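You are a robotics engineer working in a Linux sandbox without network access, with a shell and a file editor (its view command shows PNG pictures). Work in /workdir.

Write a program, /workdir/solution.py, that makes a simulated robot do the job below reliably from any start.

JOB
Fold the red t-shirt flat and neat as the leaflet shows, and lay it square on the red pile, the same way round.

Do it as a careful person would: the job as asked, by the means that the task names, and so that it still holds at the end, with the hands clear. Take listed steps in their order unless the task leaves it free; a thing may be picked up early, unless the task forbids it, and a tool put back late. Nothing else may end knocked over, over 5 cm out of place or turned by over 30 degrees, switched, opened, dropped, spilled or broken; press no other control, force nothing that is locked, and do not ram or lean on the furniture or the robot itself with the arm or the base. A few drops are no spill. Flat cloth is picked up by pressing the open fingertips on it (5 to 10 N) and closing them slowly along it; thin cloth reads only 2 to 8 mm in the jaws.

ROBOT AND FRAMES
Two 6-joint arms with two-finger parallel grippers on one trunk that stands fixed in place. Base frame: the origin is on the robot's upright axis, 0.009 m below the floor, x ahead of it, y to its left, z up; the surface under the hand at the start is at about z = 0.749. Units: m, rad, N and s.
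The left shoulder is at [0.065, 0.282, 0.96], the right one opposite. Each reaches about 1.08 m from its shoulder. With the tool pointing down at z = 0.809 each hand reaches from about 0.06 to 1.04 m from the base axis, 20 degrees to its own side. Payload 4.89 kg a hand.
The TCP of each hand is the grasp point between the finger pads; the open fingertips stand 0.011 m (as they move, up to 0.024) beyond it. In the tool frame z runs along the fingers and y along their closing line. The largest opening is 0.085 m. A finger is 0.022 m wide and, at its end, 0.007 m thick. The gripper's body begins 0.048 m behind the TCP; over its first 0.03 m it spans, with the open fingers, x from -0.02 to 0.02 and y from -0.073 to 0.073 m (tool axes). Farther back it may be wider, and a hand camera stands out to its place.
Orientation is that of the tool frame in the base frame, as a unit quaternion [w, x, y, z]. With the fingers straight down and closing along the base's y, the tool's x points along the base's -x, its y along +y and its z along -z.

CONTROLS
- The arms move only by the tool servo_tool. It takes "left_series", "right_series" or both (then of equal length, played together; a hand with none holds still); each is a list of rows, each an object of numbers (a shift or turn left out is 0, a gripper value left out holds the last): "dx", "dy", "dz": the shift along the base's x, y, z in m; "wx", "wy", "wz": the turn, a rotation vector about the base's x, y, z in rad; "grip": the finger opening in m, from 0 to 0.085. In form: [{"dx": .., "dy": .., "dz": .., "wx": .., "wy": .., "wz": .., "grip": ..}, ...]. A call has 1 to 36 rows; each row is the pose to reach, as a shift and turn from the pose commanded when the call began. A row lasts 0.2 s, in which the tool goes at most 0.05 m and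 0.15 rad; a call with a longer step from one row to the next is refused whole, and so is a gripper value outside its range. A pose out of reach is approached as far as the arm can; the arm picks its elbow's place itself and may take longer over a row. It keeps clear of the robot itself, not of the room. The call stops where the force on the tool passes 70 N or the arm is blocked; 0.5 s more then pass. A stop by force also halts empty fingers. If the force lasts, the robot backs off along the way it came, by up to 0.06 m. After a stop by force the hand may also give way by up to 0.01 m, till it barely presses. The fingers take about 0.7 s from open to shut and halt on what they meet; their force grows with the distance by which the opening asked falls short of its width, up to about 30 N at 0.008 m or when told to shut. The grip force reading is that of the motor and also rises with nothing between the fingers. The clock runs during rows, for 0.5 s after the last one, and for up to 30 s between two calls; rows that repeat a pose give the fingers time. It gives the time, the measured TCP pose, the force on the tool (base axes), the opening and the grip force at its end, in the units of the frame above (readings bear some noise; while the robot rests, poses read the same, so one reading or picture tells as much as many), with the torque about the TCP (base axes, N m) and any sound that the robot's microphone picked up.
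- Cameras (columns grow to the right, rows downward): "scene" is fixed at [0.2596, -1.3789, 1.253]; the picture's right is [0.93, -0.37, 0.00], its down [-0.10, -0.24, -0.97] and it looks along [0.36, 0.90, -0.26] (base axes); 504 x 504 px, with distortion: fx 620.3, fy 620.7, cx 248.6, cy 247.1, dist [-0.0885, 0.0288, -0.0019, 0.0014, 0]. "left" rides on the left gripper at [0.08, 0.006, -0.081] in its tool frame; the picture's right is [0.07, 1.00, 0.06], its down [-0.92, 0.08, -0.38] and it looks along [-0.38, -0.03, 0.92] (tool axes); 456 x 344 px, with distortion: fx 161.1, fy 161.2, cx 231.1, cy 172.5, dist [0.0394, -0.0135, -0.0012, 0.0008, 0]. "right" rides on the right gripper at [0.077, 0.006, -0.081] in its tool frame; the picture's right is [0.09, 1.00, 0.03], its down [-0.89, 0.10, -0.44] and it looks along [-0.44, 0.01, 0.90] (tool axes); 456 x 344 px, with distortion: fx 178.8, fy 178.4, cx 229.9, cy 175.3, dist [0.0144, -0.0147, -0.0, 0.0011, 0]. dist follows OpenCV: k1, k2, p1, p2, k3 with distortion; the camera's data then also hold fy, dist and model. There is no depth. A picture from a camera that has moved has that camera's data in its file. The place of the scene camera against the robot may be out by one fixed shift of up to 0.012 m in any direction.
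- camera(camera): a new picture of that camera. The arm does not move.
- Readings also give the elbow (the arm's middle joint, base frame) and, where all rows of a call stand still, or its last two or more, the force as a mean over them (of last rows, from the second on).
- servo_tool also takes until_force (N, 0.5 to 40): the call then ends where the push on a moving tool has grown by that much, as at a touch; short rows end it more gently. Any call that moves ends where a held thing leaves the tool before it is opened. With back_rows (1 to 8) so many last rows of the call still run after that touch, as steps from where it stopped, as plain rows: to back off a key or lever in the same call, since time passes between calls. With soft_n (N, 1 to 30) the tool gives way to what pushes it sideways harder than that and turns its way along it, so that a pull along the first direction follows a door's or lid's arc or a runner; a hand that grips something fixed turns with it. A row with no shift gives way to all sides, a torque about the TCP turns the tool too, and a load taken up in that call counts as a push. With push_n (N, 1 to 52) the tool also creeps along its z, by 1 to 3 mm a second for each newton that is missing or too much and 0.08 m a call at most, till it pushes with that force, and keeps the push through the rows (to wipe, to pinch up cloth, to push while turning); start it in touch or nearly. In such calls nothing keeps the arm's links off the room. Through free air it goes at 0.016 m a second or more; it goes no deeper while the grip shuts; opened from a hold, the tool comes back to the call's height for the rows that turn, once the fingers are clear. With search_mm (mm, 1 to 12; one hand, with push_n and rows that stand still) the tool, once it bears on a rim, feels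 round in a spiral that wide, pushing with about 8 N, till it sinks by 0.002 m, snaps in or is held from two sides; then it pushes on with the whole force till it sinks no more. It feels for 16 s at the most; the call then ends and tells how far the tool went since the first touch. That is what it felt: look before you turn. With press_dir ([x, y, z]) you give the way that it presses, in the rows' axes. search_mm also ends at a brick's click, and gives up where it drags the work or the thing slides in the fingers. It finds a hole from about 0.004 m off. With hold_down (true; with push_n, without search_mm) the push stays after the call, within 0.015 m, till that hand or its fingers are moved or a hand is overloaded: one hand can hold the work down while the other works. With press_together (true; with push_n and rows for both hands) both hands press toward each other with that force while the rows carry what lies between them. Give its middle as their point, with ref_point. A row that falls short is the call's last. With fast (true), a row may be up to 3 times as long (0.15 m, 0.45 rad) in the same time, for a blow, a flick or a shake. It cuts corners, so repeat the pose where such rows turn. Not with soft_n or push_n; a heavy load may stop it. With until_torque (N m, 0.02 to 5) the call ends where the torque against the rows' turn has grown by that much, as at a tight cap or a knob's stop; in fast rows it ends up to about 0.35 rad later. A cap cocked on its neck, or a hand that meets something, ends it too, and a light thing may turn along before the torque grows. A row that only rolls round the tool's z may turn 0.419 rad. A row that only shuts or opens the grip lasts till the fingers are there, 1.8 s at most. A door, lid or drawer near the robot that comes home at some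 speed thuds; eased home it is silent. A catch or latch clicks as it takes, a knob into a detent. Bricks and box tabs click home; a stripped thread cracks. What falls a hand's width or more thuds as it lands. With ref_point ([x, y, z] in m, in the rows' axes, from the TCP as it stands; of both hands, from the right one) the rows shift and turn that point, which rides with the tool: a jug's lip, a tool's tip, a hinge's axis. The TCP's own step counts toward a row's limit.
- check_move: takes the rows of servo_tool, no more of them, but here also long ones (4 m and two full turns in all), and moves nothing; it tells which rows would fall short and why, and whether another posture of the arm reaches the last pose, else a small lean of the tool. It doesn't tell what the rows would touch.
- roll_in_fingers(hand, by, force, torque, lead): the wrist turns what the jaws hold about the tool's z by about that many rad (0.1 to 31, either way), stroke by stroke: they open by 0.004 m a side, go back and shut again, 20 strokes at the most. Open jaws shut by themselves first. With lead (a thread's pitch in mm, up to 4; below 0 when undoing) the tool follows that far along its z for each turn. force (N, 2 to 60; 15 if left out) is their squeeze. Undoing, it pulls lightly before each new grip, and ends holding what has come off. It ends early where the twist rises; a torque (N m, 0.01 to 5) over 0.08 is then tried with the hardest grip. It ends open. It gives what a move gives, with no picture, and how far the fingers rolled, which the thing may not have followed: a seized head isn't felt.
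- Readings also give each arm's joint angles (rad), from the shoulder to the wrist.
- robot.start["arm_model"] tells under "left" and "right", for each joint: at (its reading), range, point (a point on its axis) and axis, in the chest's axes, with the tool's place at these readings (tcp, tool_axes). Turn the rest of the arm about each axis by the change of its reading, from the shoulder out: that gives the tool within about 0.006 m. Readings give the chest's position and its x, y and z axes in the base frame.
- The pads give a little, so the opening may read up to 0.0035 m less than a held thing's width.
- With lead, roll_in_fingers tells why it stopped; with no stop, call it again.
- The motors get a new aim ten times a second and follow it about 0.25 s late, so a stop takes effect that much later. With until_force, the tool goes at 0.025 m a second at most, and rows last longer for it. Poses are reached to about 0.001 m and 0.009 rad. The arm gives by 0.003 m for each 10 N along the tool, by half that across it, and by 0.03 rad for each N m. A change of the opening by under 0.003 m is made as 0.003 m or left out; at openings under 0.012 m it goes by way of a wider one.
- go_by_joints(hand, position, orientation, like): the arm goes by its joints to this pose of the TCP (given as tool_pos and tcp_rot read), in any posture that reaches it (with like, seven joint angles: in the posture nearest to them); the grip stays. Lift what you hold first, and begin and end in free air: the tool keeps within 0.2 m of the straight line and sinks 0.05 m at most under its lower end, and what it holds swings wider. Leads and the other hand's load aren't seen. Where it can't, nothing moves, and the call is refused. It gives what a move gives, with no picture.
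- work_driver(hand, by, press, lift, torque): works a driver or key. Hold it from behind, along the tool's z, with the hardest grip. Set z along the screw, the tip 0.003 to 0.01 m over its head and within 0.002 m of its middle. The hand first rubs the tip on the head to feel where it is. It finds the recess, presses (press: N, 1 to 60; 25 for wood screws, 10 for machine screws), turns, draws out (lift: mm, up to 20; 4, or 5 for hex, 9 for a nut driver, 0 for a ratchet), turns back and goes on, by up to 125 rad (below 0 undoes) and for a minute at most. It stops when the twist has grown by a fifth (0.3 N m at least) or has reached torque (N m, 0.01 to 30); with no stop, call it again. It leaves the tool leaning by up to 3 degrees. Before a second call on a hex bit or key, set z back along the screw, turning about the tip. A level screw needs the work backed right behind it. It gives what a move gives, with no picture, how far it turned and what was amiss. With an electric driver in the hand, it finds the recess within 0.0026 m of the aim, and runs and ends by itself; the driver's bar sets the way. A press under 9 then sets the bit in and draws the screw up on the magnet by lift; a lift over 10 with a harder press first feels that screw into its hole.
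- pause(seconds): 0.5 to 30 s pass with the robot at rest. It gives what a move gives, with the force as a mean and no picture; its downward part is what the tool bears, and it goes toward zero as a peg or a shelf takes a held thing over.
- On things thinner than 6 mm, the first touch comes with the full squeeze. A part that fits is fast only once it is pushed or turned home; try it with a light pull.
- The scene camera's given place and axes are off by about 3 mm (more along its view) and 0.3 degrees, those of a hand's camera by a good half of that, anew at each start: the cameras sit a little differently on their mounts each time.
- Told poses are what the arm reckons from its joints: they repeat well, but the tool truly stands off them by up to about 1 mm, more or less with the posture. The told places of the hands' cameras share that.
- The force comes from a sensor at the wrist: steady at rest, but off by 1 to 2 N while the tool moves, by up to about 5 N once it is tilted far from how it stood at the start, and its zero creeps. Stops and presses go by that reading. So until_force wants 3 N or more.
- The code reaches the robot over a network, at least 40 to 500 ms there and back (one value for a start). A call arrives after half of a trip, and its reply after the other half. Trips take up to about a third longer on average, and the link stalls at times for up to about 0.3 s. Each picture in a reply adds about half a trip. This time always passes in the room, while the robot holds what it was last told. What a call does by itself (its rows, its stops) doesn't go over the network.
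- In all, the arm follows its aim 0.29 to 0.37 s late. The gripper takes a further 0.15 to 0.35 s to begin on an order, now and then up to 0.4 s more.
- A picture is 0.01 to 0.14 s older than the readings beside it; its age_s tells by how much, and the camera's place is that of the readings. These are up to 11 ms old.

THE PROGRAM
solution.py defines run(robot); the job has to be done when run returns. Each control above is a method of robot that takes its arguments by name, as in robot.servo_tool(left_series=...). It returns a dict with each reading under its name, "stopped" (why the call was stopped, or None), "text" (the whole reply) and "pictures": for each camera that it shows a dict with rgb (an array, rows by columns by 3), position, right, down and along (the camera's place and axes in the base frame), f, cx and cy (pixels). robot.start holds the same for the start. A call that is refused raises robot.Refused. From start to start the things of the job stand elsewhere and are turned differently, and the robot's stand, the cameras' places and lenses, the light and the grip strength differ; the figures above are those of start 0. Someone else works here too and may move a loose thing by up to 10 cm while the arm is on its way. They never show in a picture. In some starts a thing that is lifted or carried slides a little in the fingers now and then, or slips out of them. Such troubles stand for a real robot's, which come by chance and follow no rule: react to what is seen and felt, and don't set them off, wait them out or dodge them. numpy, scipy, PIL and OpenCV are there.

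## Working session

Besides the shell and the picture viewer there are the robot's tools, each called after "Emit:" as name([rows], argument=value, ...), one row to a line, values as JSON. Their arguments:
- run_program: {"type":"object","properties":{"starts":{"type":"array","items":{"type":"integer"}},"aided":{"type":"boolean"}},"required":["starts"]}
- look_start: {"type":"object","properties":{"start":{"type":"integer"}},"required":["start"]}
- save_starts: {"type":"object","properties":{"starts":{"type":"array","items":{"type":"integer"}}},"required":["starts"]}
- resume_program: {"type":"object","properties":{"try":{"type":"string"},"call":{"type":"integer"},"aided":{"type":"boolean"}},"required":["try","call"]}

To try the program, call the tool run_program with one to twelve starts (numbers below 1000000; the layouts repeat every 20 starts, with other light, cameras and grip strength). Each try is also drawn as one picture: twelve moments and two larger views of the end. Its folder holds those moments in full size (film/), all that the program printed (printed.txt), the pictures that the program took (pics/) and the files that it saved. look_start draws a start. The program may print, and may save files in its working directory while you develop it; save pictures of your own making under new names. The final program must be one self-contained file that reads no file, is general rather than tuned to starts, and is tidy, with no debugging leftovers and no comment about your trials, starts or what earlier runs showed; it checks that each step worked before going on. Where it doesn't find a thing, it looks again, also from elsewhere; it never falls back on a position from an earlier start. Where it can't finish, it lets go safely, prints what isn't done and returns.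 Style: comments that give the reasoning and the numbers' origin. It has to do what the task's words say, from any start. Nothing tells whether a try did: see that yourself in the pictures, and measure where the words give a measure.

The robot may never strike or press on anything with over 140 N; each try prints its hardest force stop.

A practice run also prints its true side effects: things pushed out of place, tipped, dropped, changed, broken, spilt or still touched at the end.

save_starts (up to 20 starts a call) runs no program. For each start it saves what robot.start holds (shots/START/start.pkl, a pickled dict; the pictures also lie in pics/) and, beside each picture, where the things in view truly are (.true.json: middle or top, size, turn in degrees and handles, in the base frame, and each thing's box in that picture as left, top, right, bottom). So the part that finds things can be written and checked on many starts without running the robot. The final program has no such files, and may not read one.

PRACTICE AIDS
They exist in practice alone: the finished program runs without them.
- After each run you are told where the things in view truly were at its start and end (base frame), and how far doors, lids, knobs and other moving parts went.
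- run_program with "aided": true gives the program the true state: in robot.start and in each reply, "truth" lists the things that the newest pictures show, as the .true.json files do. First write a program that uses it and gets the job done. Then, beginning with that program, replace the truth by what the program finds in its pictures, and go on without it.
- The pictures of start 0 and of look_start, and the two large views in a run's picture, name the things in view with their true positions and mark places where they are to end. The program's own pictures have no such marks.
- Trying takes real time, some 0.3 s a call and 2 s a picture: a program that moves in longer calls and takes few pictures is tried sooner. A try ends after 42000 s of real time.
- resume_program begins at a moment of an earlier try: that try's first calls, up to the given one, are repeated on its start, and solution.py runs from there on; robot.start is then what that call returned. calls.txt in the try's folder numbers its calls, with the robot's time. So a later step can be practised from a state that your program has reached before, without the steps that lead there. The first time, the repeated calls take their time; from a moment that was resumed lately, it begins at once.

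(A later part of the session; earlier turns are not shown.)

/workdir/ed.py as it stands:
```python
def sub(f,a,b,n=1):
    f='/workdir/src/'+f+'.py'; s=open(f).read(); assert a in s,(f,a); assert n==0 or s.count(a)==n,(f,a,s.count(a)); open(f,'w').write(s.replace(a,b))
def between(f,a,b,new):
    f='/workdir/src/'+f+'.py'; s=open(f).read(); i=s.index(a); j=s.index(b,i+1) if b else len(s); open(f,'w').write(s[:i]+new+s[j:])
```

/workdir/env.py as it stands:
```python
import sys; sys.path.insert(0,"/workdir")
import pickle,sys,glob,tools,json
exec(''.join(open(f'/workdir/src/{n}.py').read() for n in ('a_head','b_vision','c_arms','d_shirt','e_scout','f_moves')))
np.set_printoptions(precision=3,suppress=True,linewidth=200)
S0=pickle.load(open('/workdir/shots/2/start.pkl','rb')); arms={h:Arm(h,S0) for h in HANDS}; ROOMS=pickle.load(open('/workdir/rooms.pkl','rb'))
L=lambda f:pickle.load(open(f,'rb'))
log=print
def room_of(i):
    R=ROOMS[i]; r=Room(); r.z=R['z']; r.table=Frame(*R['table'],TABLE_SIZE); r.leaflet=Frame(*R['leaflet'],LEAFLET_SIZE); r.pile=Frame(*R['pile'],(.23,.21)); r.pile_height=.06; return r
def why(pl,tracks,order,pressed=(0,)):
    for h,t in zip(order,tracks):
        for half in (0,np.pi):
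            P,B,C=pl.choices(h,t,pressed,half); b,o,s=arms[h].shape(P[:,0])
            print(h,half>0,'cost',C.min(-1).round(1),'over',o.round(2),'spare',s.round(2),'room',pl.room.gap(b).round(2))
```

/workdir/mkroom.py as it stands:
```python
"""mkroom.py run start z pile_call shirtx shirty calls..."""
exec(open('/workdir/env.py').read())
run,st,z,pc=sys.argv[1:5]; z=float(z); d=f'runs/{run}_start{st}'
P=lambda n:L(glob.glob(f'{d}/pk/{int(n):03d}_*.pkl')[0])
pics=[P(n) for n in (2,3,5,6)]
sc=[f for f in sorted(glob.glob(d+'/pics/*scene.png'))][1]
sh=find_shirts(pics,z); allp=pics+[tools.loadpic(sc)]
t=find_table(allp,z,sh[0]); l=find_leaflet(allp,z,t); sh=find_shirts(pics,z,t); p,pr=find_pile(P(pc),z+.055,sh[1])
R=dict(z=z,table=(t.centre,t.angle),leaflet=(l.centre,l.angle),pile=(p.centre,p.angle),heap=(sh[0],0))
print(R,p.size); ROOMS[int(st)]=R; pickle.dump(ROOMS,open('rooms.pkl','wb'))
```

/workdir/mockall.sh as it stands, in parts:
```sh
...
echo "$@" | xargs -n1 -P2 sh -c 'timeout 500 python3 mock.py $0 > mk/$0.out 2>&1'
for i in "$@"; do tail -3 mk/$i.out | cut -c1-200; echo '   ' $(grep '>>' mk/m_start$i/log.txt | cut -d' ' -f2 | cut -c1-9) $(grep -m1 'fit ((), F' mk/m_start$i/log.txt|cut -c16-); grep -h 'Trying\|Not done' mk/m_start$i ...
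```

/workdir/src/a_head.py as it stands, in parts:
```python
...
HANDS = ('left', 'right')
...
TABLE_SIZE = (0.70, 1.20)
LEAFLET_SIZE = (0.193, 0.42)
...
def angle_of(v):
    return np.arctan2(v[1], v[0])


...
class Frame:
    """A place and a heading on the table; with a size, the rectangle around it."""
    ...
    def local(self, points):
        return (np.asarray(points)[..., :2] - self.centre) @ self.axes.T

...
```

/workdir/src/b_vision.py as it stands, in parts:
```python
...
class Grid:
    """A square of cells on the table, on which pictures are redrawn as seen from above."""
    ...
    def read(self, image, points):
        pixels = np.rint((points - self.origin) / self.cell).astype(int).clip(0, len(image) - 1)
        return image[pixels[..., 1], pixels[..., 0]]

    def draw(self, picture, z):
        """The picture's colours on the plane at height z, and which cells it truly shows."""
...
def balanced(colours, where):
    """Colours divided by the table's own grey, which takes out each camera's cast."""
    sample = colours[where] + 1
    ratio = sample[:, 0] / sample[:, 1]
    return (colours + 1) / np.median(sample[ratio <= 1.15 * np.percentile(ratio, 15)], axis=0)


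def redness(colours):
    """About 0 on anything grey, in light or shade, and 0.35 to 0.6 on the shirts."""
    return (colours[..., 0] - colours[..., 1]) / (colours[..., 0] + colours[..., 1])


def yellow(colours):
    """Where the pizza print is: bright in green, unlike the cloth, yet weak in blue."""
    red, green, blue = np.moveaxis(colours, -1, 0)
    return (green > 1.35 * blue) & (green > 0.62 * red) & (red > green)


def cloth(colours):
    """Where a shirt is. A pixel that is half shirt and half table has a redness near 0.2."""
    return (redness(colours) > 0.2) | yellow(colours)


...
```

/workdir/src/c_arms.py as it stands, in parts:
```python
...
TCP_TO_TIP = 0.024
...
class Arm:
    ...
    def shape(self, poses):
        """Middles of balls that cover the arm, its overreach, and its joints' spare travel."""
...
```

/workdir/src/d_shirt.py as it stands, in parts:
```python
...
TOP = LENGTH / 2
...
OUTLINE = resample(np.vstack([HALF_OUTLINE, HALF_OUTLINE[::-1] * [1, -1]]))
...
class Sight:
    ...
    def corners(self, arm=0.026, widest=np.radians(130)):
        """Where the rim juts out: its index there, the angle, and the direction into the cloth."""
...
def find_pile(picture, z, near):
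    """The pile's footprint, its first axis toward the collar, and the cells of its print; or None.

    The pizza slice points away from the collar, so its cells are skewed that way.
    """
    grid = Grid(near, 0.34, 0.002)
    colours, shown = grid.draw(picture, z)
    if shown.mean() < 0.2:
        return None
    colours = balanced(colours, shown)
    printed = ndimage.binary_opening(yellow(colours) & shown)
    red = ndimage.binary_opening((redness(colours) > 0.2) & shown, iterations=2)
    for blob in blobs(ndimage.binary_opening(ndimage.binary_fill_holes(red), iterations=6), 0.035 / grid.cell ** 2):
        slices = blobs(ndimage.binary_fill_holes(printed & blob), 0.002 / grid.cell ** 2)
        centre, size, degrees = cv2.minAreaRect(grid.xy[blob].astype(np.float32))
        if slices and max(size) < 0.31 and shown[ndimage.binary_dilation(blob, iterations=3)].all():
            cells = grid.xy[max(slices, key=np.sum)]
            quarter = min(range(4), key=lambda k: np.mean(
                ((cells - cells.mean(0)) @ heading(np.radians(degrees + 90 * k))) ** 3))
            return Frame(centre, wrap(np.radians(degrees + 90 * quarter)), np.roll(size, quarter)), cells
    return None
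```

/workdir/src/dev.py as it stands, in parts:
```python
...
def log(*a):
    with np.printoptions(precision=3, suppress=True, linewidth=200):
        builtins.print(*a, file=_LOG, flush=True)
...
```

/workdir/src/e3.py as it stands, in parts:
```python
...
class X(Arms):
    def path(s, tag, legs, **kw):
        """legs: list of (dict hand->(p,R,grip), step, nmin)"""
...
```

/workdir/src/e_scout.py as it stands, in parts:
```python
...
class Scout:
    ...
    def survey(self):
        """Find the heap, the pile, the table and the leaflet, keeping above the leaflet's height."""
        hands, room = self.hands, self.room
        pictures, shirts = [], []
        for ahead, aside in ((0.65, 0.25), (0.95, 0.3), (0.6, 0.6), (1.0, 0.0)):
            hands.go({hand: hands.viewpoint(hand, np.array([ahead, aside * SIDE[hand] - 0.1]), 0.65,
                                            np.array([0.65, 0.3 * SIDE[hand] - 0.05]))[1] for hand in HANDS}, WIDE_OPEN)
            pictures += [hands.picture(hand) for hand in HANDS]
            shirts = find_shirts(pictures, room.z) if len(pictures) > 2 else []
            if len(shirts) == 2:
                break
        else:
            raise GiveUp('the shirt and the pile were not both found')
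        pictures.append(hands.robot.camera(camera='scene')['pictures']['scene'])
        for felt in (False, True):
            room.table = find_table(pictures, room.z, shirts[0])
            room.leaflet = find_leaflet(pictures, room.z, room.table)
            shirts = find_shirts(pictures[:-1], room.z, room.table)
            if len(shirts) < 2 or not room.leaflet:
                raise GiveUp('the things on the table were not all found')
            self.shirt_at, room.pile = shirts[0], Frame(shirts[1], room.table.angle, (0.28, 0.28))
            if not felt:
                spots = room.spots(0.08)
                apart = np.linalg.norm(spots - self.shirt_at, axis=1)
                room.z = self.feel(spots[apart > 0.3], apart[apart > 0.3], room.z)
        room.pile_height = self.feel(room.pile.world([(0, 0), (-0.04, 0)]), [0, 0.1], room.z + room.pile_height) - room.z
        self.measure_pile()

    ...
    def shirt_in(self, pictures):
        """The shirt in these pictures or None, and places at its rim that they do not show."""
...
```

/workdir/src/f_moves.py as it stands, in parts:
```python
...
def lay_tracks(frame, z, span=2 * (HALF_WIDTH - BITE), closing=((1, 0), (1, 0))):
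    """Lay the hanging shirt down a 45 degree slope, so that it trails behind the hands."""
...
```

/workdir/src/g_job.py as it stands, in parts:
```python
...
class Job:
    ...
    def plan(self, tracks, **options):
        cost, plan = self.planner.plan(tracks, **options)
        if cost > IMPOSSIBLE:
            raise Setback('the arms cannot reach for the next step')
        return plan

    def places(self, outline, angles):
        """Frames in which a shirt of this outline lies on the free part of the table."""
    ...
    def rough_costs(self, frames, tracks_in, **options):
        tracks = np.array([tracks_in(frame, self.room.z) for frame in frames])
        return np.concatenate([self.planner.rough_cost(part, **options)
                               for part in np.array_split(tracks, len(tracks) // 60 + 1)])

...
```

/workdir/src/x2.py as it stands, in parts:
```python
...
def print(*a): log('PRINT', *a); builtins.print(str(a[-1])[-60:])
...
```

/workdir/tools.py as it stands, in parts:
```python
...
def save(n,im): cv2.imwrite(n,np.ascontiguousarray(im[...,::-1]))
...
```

View /workdir/v/a.png

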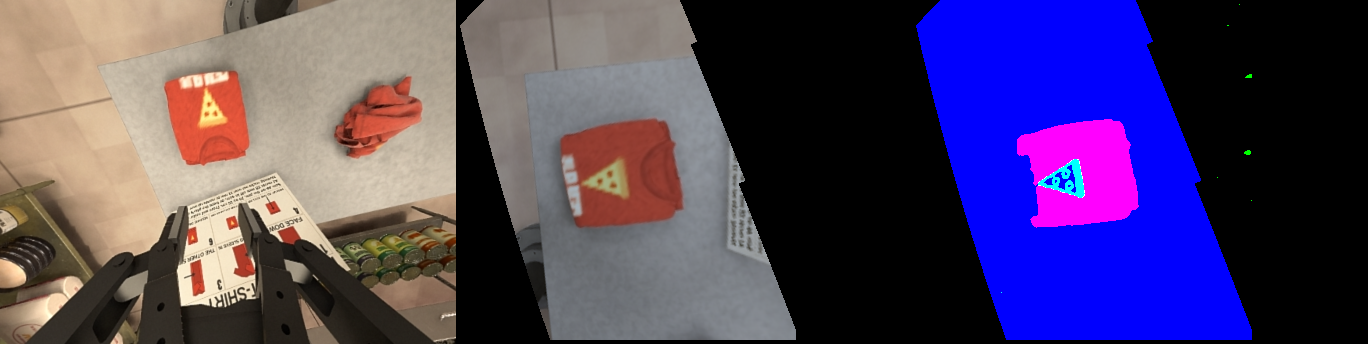

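```bash
cd /workdir && python3 - <<'EOF'
from ed import *
sub('d_shirt',"red = ndimage.binary_opening((redness(colours) > 0.2) & shown, iterations=2)","red = ndimage.binary_opening(ndimage.binary_closing(cloth(colours)) & shown, iterations=2)")
sub('e_scout',"((0.65, 0.25), (0.95, 0.3), (0.6, 0.6), (1.0, 0.0))","((0.5, 0.22), (0.68, 0.25), (0.95, 0.3), (0.6, 0.6), (1.0, 0.0))")
sub('e_scout',"if len(pictures) > 2 else []","if len(pictures) > 4 else []")
EOF
python3 mkroom.py 013 32 0.7376 15 >/dev/null; python3 mkroom.py 013 36 0.7312 15 > /dev/null
cat > off.py <<'EOF'
"""offline Job on saved pictures"""
import os,sys,pickle,glob
sys.path.insert(0,'/workdir'); import tools
exec(''.join(open(f'/workdir/src/{n}.py').read() for n in ('a_head','b_vision','c_arms','d_shirt','e_scout','f_moves','g_job')))
np.set_printoptions(precision=3,suppress=True,linewidth=200); log=print
L=lambda f:pickle.load(open(f,'rb'))
class R0: start=L('/workdir/shots/2/start.pkl'); Refused=KeyError
def job_of(run,st):
    job=Job(R0); d=f'/workdir/runs/{run}_start{st}'; r=job.room
    R=L(d+'/room.pkl') if os.path.exists(d+'/room.pkl') else L('/workdir/rooms.pkl')[int(st)]
    r.z=R['z']; r.table=Frame(*R['table'],TABLE_SIZE); r.leaflet=Frame(*R['leaflet'],LEAFLET_SIZE); r.pile=Frame(*R['pile'],(.23,.21)); r.pile_height=R.get('pile_height',.06); job.dir=d
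    return job
def sight_of(job,k):
    S=L(f'{job.dir}/pk/{k:03d}.sight'); job.scout.shirt_at=S[1].mean(0); job.truth=S[3]; job.pics=[]
    for n in range(k,0,-2):
        f=glob.glob(f'{job.dir}/pk/{n:03d}_*.pkl')
        if not f or len(job.pics)>=3 and not len(job.scout.shirt_in(job.pics)[1]): break
        job.pics.append(L(f[0]))
    return job.scout.shirt_in(job.pics)[0]
def all_sights(pattern):
    for f in sorted(glob.glob(pattern)):
        run,st=f.split('/')[1].split('_start'); job=job_of(run,st); k=int(os.path.basename(f)[:3]); yield f'{run}/{st}:{k}',job,sight_of(job,k)
EOF
cat > t1.py <<'EOF'
exec(open('off.py').read())
for name,job,s in all_sights('runs/013_*/pk/*.sight'):
    hem=s.hem(); oc=np.array(job.truth['own_corners'])[:,:2]
    if hem is not None:
        lying = Frame(hem.mean(0), angle_of(hem[1] - hem[0]) + np.pi / 2); up, across = lying.local(s.printed).T
        print(name,'hem err',min(np.abs(hem-oc[:2]).max(),np.abs(hem[::-1]-oc[:2]).max()).round(3),'true front',lying.local(oc[0])[1]>0,'count',((np.abs(up - TOP) < 0.03) & (np.abs(np.abs(across) - 0.05) < 0.02)).sum(),len(up))
EOF
python3 t1.py
```

```text
013/122:41 hem err 0.009 true front True count 677 1243
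013/122:58 hem err 0.006 true front True count 564 2338
013/122:75 hem err 0.006 true front False count 0 0
013/22:39 hem err 0.007 true front True count 723 1365
013/22:56 hem err 0.016 true front False count 0 0
013/24:39 hem err 0.009 true front True count 590 1139
013/24:58 hem err 0.013 true front False count 0 0
013/28:39 hem err 0.005 true front True count 597 1251
013/28:94 hem err 0.006 true front True count 0 0
013/28:130 hem err 0.005 true front True count 0 0
013/28:166 hem err 0.007 true front True count 0 0
013/28:202 hem err 0.004 true front True count 0 0Traceback (most recent call last):
  File "/workdir/mkroom.py", line 8, in <module>
    t=find_table(allp,z,sh[0]); l=find_leaflet(allp,z,t); sh=find_shirts(pics,z,t); p,pr=find_pile(P(pc),z+.055,sh[1])
                                                                                    ^^^^
TypeError: cannot unpack non-iterable NoneType object
Traceback (most recent call last):
  File "/workdir/t1.py", line 2, in <module>
    for name,job,s in all_sights('runs/013_*/pk/*.sight'):
                      ~~~~~~~~~~^^^^^^^^^^^^^^^^^^^^^^^^^
  File "<string>", line 22, in all_sights
  File "<string>", line 10, in job_of
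KeyError: 36
```

```bash
cd /workdir && cat > t2.py <<'EOF'
exec(open('/workdir/env.py').read())
d='runs/013_start36'; z=.7312; ims=[]
for n in (15,17):
  p=L(d+f'/pk/0{n}_right.pkl'); near=(.6,-.51)
  print([find_pile(p,z+dz,near) is not None for dz in (.05,.055,.058,.06)])
  grid = Grid(near, 0.34, 0.002); c,s=grid.draw(p,z+.055); b=balanced(c,s)
  ims+=[p['rgb'],(np.clip(b*128,0,255)*s[...,None]).astype('u1'),(np.dstack([cloth(b),yellow(b),s])*255).astype('u1')]
tools.save('v/a.png',tools.grid(ims,3))
EOF
python3 t2.py
```

```text
[False, False, False, False]
[True, True, True, True]
```

View /workdir/v/a.png

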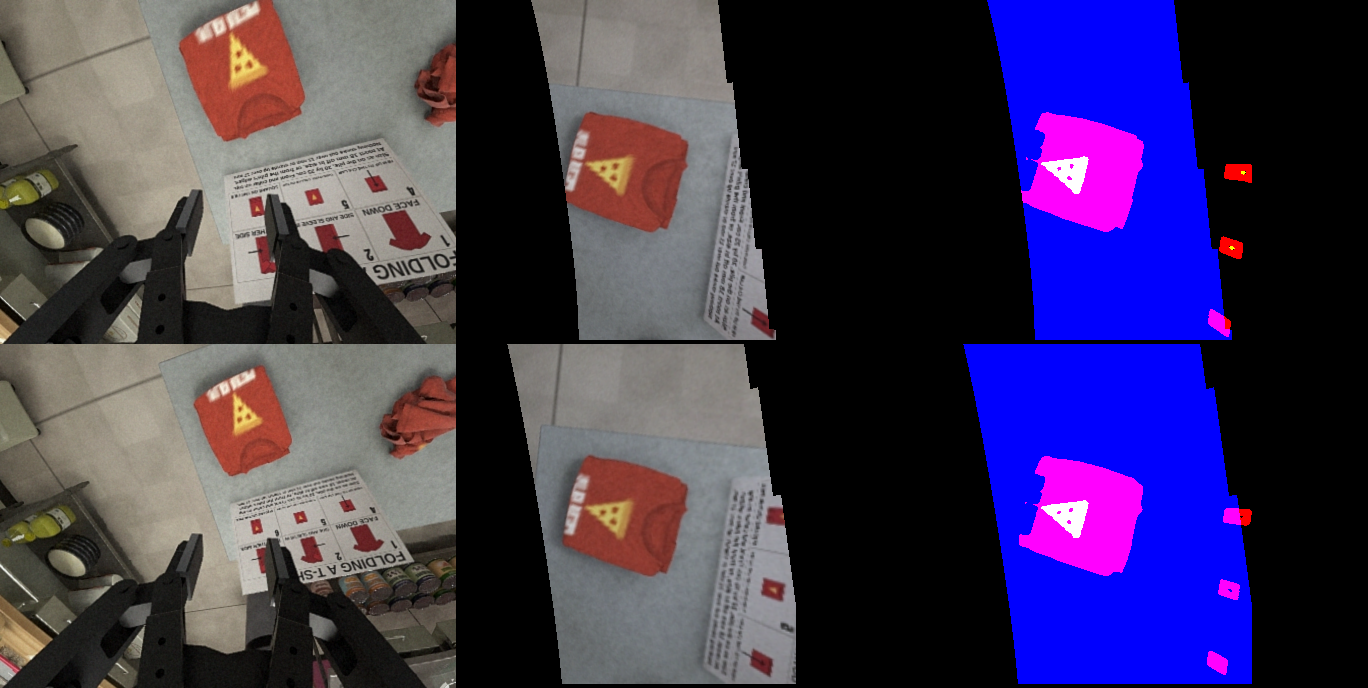

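```bash
cd /workdir && python3 mkroom.py 013 36 0.7312 17 > /dev/null; cat > t2.py <<'EOF'
exec(open('/workdir/env.py').read())
out=[]
for f in glob.glob('shots/*/start.pkl'):
    S=L(f)
    for h in HANDS:
        p=S['pictures'][h]; R=Rotation.from_quat(np.roll(S[h+'_tcp_rot'],-1)).as_matrix(); lens=(np.array(p['position'])-S[h+'_tool_pos'])@R-[0,0,TCP_TO_TIP]
        top=(np.array(p['along'])-np.array(p['down'])*p['cy']/p['f'])@R; e=[.015,0,.002]-lens
        out.append([*lens,p['f'],*p['rgb'].shape[:2],np.degrees(np.arctan2(top[0],top[2])),np.degrees(np.arctan2(e[0],e[2])),*(np.array(p['right'])@R)])
print(len(out)); print(np.percentile(out,[0,5,50,95,100],axis=0))
EOF
python3 t2.py; cat > t2.py <<'EOF'
exec(open('off.py').read())
job=job_of('013',28); s=sight_of(job,39); hem=s.hem(); z=job.room.z
lying = Frame(hem.mean(0), angle_of(hem[1] - hem[0]) + np.pi / 2); print(hem,np.degrees(lying.angle), job.room.table.corners(), job.room.leaflet.corners())
for a in range(-180,180,15):
    fr=job.places(OUTLINE,[np.radians(a)])
    if fr:
        r=job.rough_costs(fr,lay_tracks,pressed=()); k=r.argmin(); print(a,len(fr),(r<100).sum(),r.min().round(1),fr[k].centre,job.planner.plan(lay_tracks(fr[k],z),pressed=())[0].round(1))
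EOF
python3 t2.py
```

```text
180
[[  0.073  -0.007  -0.111 128.1   344.    456.     10.409 -32.303  -0.11    0.993  -0.098]
 [  0.075  -0.005  -0.111 136.665 344.    456.     13.894 -32.037  -0.086   0.994  -0.066]
 [  0.079   0.001  -0.107 164.1   344.    456.     21.398 -30.294   0.009   0.998   0.002]
 [  0.083   0.006  -0.104 193.27  344.    456.     28.293 -28.533   0.101   1.      0.069]
 [  0.086   0.007  -0.104 220.3   344.    456.     30.837 -28.261   0.113   1.      0.097]]
[[ 0.709  0.307]
 [ 0.702 -0.039]] -1.1138544670293082 [[ 1.223  0.554]
 [ 0.523  0.545]
 [ 0.539 -0.655]
 [ 1.239 -0.646]] [[ 1.218 -0.09 ]
 [ 1.025 -0.09 ]
 [ 1.025 -0.51 ]
 [ 1.218 -0.51 ]]
-180 30 6 2.9 [0.796 0.129] 3.9
-165 37 2 3.5 [0.797 0.068] 4.5
-150 30 0 105.9 [0.798 0.037] 226.3
-135 18 0 107.2 [0.828 0.037] 217.9
-120 6 0 249.8 [0.857 0.187] 227.9
-105 17 0 116.7 [0.857 0.187] 231.1
-90 24 1 5.3 [0.827 0.246] 7.7
-75 24 0 105.3 [0.798 0.246] 205.8
-60 11 0 130.4 [0.829 0.217] 258.3
-45 8 0 146.6 [0.859 0.217] 291.1
-30 15 0 149.4 [0.86  0.188] 296.1
-15 23 0 245.6 [0.832 0.098] 380.2
0 21 0 150.2 [0.8   0.249] 297.7
15 15 0 168.6 [0.831 0.16 ] 335.4
30 16 0 190.5 [0.861 0.131] 378.7
45 20 0 188.7 [0.862 0.071] 375.4
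60 32 0 168.7 [0.832 0.011] 335.5
75 36 4 4.4 [0.801 0.041] 8.0
90 20 0 126.7 [0.828 0.192] 392.0
105 22 1 5.1 [0.857 0.192] 8.0
120 16 3 4.0 [0.856 0.252] 6.5
135 18 7 2.8 [0.826 0.191] 3.6
150 14 12 1.7 [0.796 0.13 ] 2.1
165 12 8 2.4 [0.796 0.129] 3.0
```

```bash
cd /workdir && cat > prof.py <<'EOF'
"""prof.py glob: half widths of recognised states in the fitted frame"""
exec(open('/workdir/off.py').read())
import re
for d in sorted(glob.glob(sys.argv[1])):
    k=None; fits={}
    for l in open(d+'/log.txt'):
        if l.startswith('sight'): k=int(l.split()[1])
        m=re.match(r'fit (.*\)) ([\d.]+) \[ ?(\S+) +(\S+) *\] (\S+)',l)
        if m and float(m[2])<fits.get(k,(0,.07))[1]: fits[k]=(m[1],float(m[2]),Frame((float(m[3]),float(m[4])),np.radians(float(m[5]))))
    for k,(st,mis,fr) in fits.items():
        z,rim,pr,t=L(f'{d}/pk/{k:03d}.sight')[:4]; q=fr.local(rim); mm=lambda v:str(np.rint(np.array(v)*1000).astype(int).tolist()).replace(' ','')
        al=[a for a in(-.21,-.1,.02,.11,.18) if (np.abs(q[:,0]-a)<.004).any()]
        print(d[5:].replace('_start','/'),k,st.replace(' ','').replace('False','F'),mis,'L',mm([q[np.abs(q[:,0]-a)<.004,1].max() for a in al]),'R',mm([-q[np.abs(q[:,0]-a)<.004,1].min() for a in al]),'len',mm([q[:,0].min(),q[:,0].max()]),*(['own',mm(fr.local(np.array(t['own_corners']+[t['neck']]))),'top',mm(t['top_z']-z)] if t else []))
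EOF
python3 prof.py 'runs/013_*'
```

```text
013/122 58 ((),F) 0.023 L [176,175,174,234,181] R [174,173,173,255,207] len [-237,244] own [[-231,178],[-233,-167],[146,-262],[148,243],[239,-4]] top 18
013/122 75 ((),F) 0.028 L [168,169,169,235,180] R [170,168,169,240,198] len [-235,255] own [[-226,-162],[-232,165],[146,233],[147,-249],[248,7]] top 31
013/122 91 ((-1,),F) 0.023 L [170,170,169,234,180] R [98,103,102,100,103] len [-240,252] own [[-226,-27],[-231,167],[150,233],[137,32],[243,1]] top 30
013/122 107 ((1,-1),F) 0.024 L [101,103,103,103,107] R [97,105,104,103,106] len [-239,252] own [[-226,-27],[-227,43],[151,-25],[137,29],[244,-1]] top 29
013/122 123 ((1,-1),True) 0.013 L [101,106,108] R [104,104,106] len [-1,240] own [[219,-36],[223,46],[140,-26],[127,29],[233,-1]] top 41
013/22 56 ((),F) 0.032 L [155,159,164,252,193] R [172,172,170,236,189] len [-237,256] own [[-210,-163],[-230,152],[140,260],[163,-246],[248,5]] top 26
013/22 72 ((-1,),F) 0.028 L [172,171,172,255,200] R [78,83,90,97,104] len [-245,250] own [[-222,3],[-228,171],[144,263],[147,32],[242,1]] top 28
013/22 90 ((1,-1),F) 0.035 L [73,84,92,100,100] R [103,101,100,98,104] len [-242,251] own [[-217,-24],[-221,1],[145,-31],[147,33],[245,9]] top 44
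013/22 104 ((1,-1),F) 0.033 L [77,89,97,101,103] R [103,101,99,99,102] len [-242,254] own [[-216,-20],[-222,3],[142,-37],[145,31],[242,6]] top 41
013/22 122 ((1,-1),True) 0.026 L [95,102,104] R [103,102,104] len [-1,247] own [[210,-40],[216,1],[138,-36],[142,31],[239,7]] top 45
013/24 58 ((),F) 0.029 L [168,170,169,257,199] R [163,169,171,244,196] len [-236,253] own [[-227,-147],[-235,165],[132,260],[145,-251],[245,7]] top 25
013/24 76 ((-1,),F) 0.024 L [169,171,172,257,202] R [100,103,102,104,105] len [-242,248] own [[-225,-29],[-236,167],[134,262],[140,34],[241,3]] top 27
013/24 92 ((1,-1),F) 0.025 L [103,103,101,103,106] R [100,103,104,103,104] len [-237,249] own [[-220,-32],[-228,46],[136,-32],[143,36],[243,8]] top 34
013/24 109 ((1,-1),True) 0.02 L [103,108,110] R [107,105,113] len [-2,244] own [[216,-36],[225,53],[130,-29],[136,39],[237,10]] top 38
013/36 58 ((),F) 0.037 L [169,170,171,229,168] R [175,171,171,236,176] len [-235,260] own [[-232,-172],[-230,166],[163,211],[146,-244],[246,1]] top 31
013/36 74 ((-1,),F) 0.035 L [167,170,171,228,170] R [96,101,102,102,105] len [-238,258] own [[-226,-21],[-232,166],[163,218],[135,29],[244,6]] top 30
```

```bash
cd /workdir && ls && wc -l src/* && cat src/a_head.py src/b_vision.py
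```

```text
__pycache__
build.sh
cal.py
cfg.py
chain.py
dry.py
ed.py
endview.py
env.py
lg.sh
mk
mkroom.py
mock.py
mockall.sh
mvs.py
off.py
pics
prof.py
rooms.pkl
rooms_old.pkl
runs
sheet.py
shot.py
shots
sights.py
solution.py
src
start0
t1.py
t2.py
t_feas.py
t_rooms.py
t_see.py
t_survey.py
tools.py
truths.pkl
v
   73 src/a_head.py
  234 src/b_vision.py
   66 src/base0.py
  441 src/c_arms.py
  123 src/d_shirt.py
   46 src/dev.py
   11 src/e1.py
   11 src/e2.py
   81 src/e3.py
    8 src/e4.py
  125 src/e_scout.py
  123 src/f_moves.py
  374 src/g_job.py
   16 src/x1.py
   40 src/x2.py
   18 src/x3.py
   40 src/x4.py
   32 src/x5.py
   16 src/x6.py
 1878 total
"""Fold the red t-shirt as the leaflet shows and lay it on the pile."""
import itertools

import cv2
import numpy as np
from scipy import ndimage, optimize
from scipy.spatial import cKDTree
from scipy.spatial.transform import Rotation

HANDS = ('left', 'right')
SIDE = {'left': 1, 'right': -1}

# Sizes of the things, in m, as the cameras measure them.
TABLE_SIZE = (0.70, 1.20)
LEAFLET_SIZE = (0.193, 0.42)
LEAFLET_HEIGHT = 0.265
LEAFLET_LEAN = 0.135           # how far its top edge stands behind its foot
ROUGH_TABLE_Z = 0.745          # the task's figure; good to 15 mm, so it is then felt


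class Setback(Exception):
    """A step did not work, but looking again and going on may mend it."""


class GiveUp(Exception):
    """The job cannot be finished."""


# ---------------------------------------------------------------- plane geometry

def unit(v):
    return np.asarray(v, float) / np.linalg.norm(v)


def heading(angle):
    return np.array([np.cos(angle), np.sin(angle)])


def angle_of(v):
    return np.arctan2(v[1], v[0])


def wrap(angle):
    return (angle + np.pi) % (2 * np.pi) - np.pi


def left_of(v):
    return np.array([-v[1], v[0]])


class Frame:
    """A place and a heading on the table; with a size, the rectangle around it."""

    def __init__(self, centre, angle, size=(0, 0)):
        self.centre = np.array(centre, float)
        self.angle = float(angle)
        self.size = np.array(size, float)
        self.axes = np.array([heading(angle), left_of(heading(angle))])

    def local(self, points):
        return (np.asarray(points)[..., :2] - self.centre) @ self.axes.T

    def world(self, points):
        return np.asarray(points) @ self.axes + self.centre

    def outside(self, points):
        """Distance of points from the rectangle, below zero within it."""
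        over = np.abs(self.local(points)) - self.size / 2
        return np.linalg.norm(np.maximum(over, 0), axis=-1) + np.minimum(over.max(-1), 0)

    def corners(self):
        return self.world(self.size / 2 * [[1, 1], [-1, 1], [-1, -1], [1, -1]])


# ---------------------------------------------------------------- pictures

def project(picture, points):
    """Pixel column and row of base-frame points, and whether the picture holds them."""
    axes = np.array([picture['right'], picture['down'], picture['along']], float)
    seen = (points - np.asarray(picture['position'])) @ axes.T
    depth = np.maximum(seen[..., 2], 1e-3)
    x, y = seen[..., 0] / depth, seen[..., 1] / depth
    k1, k2, p1, p2, k3 = picture.get('dist', (0,) * 5)
    r2 = x * x + y * y
    gain = 1 + r2 * (k1 + r2 * (k2 + r2 * k3))
    col = picture['cx'] + picture['f'] * (x * gain + 2 * p1 * x * y + p2 * (r2 + 2 * x * x))
    row = picture['cy'] + picture.get('fy', picture['f']) * (
        y * gain + p1 * (r2 + 2 * y * y) + 2 * p2 * x * y)
    rows, cols = picture['rgb'].shape[:2]
    # Far off the axis the lens polynomial turns back into the picture.
    steady = 1 + r2 * (3 * k1 + 5 * k2 * r2) > 0.3
    return col, row, steady & (r2 < 5) & (col > 1) & (col < cols - 2) & (row > 1) & (row < rows - 2)


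class Grid:
    """A square of cells on the table, on which pictures are redrawn as seen from above."""

    def __init__(self, centre, half, cell):
        self.origin = np.asarray(centre, float) - half
        self.cell = cell
        steps = np.arange(int(2 * half / cell))
        self.xy = self.place(np.stack(np.meshgrid(steps, steps), -1))

    def place(self, pixels):
        return self.origin + np.asarray(pixels) * self.cell

    def read(self, image, points):
        pixels = np.rint((points - self.origin) / self.cell).astype(int).clip(0, len(image) - 1)
        return image[pixels[..., 1], pixels[..., 0]]

    def draw(self, picture, z):
        """The picture's colours on the plane at height z, and which cells it truly shows."""
        points = np.dstack([self.xy, np.full(self.xy.shape[:2], z)])
        col, row, shown = project(picture, points)
        col, row = (np.where(shown, m, 0).astype(np.float32) for m in (col, row))
        if 'hidden' in picture:
            shown &= cv2.remap(picture['hidden'], col, row, cv2.INTER_NEAREST) == 0
        return cv2.remap(picture['rgb'].astype(np.float32), col, row, cv2.INTER_LINEAR), shown

    def outline(self, mask):
        """The rim of a blob, anticlockwise, in steps of 2 mm."""
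        rims, _ = cv2.findContours(mask.astype(np.uint8), cv2.RETR_EXTERNAL, cv2.CHAIN_APPROX_NONE)
        rim = max(rims, key=cv2.contourArea)
        if cv2.contourArea(rim, oriented=True) < 0:
            rim = rim[::-1]
        return resample(ndimage.gaussian_filter1d(self.place(rim[:, 0]), 1.2, axis=0, mode='wrap'))


RIM_STEP = 0.002


def resample(polygon):
    closed = np.vstack([polygon, polygon[:1]])
    run = np.r_[0, np.cumsum(np.linalg.norm(np.diff(closed, axis=0), axis=1))]
    at = np.arange(0, run[-1] - RIM_STEP / 2, RIM_STEP)
    return np.stack([np.interp(at, run, closed[:, k]) for k in (0, 1)], 1)


def balanced(colours, where):
    """Colours divided by the table's own grey, which takes out each camera's cast."""
    sample = colours[where] + 1
    ratio = sample[:, 0] / sample[:, 1]
    return (colours + 1) / np.median(sample[ratio <= 1.15 * np.percentile(ratio, 15)], axis=0)


def redness(colours):
    """About 0 on anything grey, in light or shade, and 0.35 to 0.6 on the shirts."""
    return (colours[..., 0] - colours[..., 1]) / (colours[..., 0] + colours[..., 1])


def yellow(colours):
    """Where the pizza print is: bright in green, unlike the cloth, yet weak in blue."""
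    red, green, blue = np.moveaxis(colours, -1, 0)
    return (green > 1.35 * blue) & (green > 0.62 * red) & (red > green)


def cloth(colours):
    """Where a shirt is. A pixel that is half shirt and half table has a redness near 0.2."""
    return (redness(colours) > 0.2) | yellow(colours)


def cloth_from_above(grid, pictures, z, within):
    """Cells that are cloth in every picture that shows them, and how many do show them.

    What stands above the plane is drawn in a different place by each picture, so the
    common part is the footprint.
    """
    common = within.copy()
    count = np.zeros(within.shape, int)
    printed = np.zeros(within.shape)
    for picture in pictures:
        colours, shown = grid.draw(picture, z)
        if (shown & within).sum() > 500:
            colours = balanced(colours, shown & within)
            common &= ndimage.binary_fill_holes(cloth(colours) & shown) | ~shown
            printed += (colours[..., 1] > 0.8) & shown
            count += shown
    return common & (count > 0), count, printed / np.maximum(count, 1)


def blobs(mask, least):
    labels, n = ndimage.label(mask)
    sizes = np.bincount(labels.ravel())
    return [labels == k for k in range(1, n + 1) if sizes[k] >= least]


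def edge_tensor(grid, pictures, z):
    """Strength and direction of edges on the plane z, as a mean over the pictures.

    Edges that truly lie at this height coincide and add up. Each counts as 1 at most, so
    that a faint rim weighs as much as black print.
    """
    total, count = 0, 0
    for picture in pictures:
        colours, shown = grid.draw(picture, z)
        shown = ndimage.binary_erosion(shown, iterations=4)
        level = cv2.GaussianBlur(np.log(colours + 10), (0, 0), 1.0)
        gy, gx = np.gradient(level, axis=(0, 1))
        tensor = np.stack([(gx * gx).sum(-1), (gx * gy).sum(-1), (gy * gy).sum(-1)], -1)
        tensor /= (tensor[..., 0] + tensor[..., 2] + 0.03 ** 2)[..., None]
        total = total + tensor * shown[..., None]
        count = count + shown
    return (total / np.maximum(count, 2)[..., None]).astype(np.float32)


def edges_across(tensor, angle):
    """How much more the edges run across this heading than along it."""
    return (tensor[..., 0] - tensor[..., 2]) * np.cos(2 * angle) + 2 * tensor[..., 1] * np.sin(2 * angle)


def lattice(*ranges):
    return np.stack(np.meshgrid(*ranges, indexing='ij'), -1)


def find_table(pictures, z, on_table):
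    """The table's rectangle: of those around a point on it, the one with most edge under its rim.

    Its first axis is the short one and points away from the robot.
    """
    grid = Grid(on_table, 1.1, 0.005)
    tensor = edge_tensor(grid, pictures, z)
    steps = np.arange(-220, 221) * grid.cell
    deep, wide = np.rint(np.array(TABLE_SIZE) / 2 / grid.cell).astype(int)
    cells = lattice(steps, steps)
    around_point = (np.abs(cells) < np.array(TABLE_SIZE) / 2 - 0.05).all(-1)

    def best_at(angle):
        frame = Frame(on_table, angle)
        across = edges_across(grid.read(tensor, frame.world(cells)), angle)
        long_rim = ndimage.uniform_filter1d(across, 2 * wide, axis=1) * wide
        short_rim = -ndimage.uniform_filter1d(across, 2 * deep, axis=0) * deep
        score = (np.roll(long_rim, deep, 0) + np.roll(long_rim, -deep, 0)
                 + np.roll(short_rim, wide, 1) + np.roll(short_rim, -wide, 1)) * around_point
        k = np.unravel_index(score.argmax(), score.shape)
        return score[k], angle, frame.world(cells[k])

    rough = max(best_at(a)[:2] for a in np.radians(np.arange(-90, 90, 1.5)))[1]
    _, angle, centre = max((best_at(rough + a) for a in np.radians(np.arange(-1, 1.1, 0.25))),
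                           key=lambda found: found[0])
    return Frame(centre, angle if heading(angle) @ centre > 0 else wrap(angle + np.pi), TABLE_SIZE)


def bare_table(grid, pictures, z, table):
    """Cells that most pictures show as smooth and of the table's grey."""
    within = table.outside(grid.xy) < -0.01
    votes = np.zeros(within.shape)
    for picture in pictures:
        colours, shown = grid.draw(picture, z)
        if (shown & within).mean() > 0.3 * within.mean():
            level = np.log(cv2.GaussianBlur(balanced(colours, shown & within), (0, 0), 0.8))
            spread = cv2.morphologyEx(level, cv2.MORPH_GRADIENT, np.ones((7, 7))).max(-1)
            plain = shown & (spread < 0.16) & (np.abs(level).max(-1) < 0.3)
            plain = ndimage.binary_dilation(ndimage.binary_opening(plain, iterations=4), np.ones((7, 7)))
            votes += shown * (plain - 0.45)
    return votes >= 0


def find_leaflet(pictures, z, table):
    """The leaflet's footprint, its first axis pointing from its face to its back, or None.

    It stands where neither bare table nor cloth is seen; the four edges of its leaning face
    then fix it.
    """
    grid = Grid(table.centre, 0.75, 0.005)
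    within = table.outside(grid.xy) < 0
    shirts = ndimage.binary_opening(cloth_from_above(grid, pictures, z, within)[0], iterations=8)
    covered = within & ~bare_table(grid, pictures, z, table) & ~ndimage.binary_dilation(shirts, iterations=5)
    levels = np.linspace(0, 1, 7)
    tensors = [edge_tensor(grid, pictures, z + f * LEAFLET_HEIGHT) for f in levels]
    depth, width = LEAFLET_SIZE
    along = np.linspace(-0.48, 0.48, 15) * width
    area = lattice(np.linspace(-0.45, 0.3, 5) * depth, along[::2]).reshape(-1, 2)
    centres = grid.xy[ndimage.uniform_filter(covered.astype(float), 25) > 0.7]
    best = (0, None)
    for angle in np.radians(np.arange(0, 360, 2.5)):
        turn = Frame((0, 0), angle)
        cover = grid.read(covered, centres[:, None] + turn.world(area)).mean(1)
        likely, score = centres[cover > 0.75], 30 * cover[cover > 0.75]
        if not len(likely):
            continue
        for f, tensor in zip(levels, tensors):
            back = f * LEAFLET_LEAN - depth / 2
            if f in (0, 1):
                offsets, strength = [(back, a) for a in along], edges_across(tensor, angle)
            else:
                offsets, strength = [(back, -width / 2), (back, width / 2)], tensor[..., 0] + tensor[..., 2]
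            score += grid.read(strength, likely[:, None] + turn.world(offsets)).sum(1)
        if score.max() > best[0]:
            best = (score.max(), Frame(likely[score.argmax()], angle, LEAFLET_SIZE))
    return best[1]


def find_shirts(pictures, z, table=None):
    """Rough middles of the two largest masses of cloth, the pile last: it shows the whole print.

    Until the table is known, two pictures must agree, which rules out red things in the room.
    """
    grid = Grid((0.75, 0), 0.9, 0.004)
    if table:
        within, agreeing = table.outside(grid.xy) < 0.02, 1
    else:
        within, agreeing = (grid.xy[..., 0] > 0.2) & (np.linalg.norm(grid.xy, axis=-1) < 1.35), 2
    common, count, printed = cloth_from_above(grid, pictures, z + 0.02, within)
    found = blobs(ndimage.binary_opening(common & (count >= agreeing), iterations=4), 0.014 / grid.cell ** 2)
    found = sorted(sorted(found, key=np.sum)[-2:], key=lambda blob: printed[blob].mean())
    return [grid.xy[blob].mean(0) for blob in found]
```

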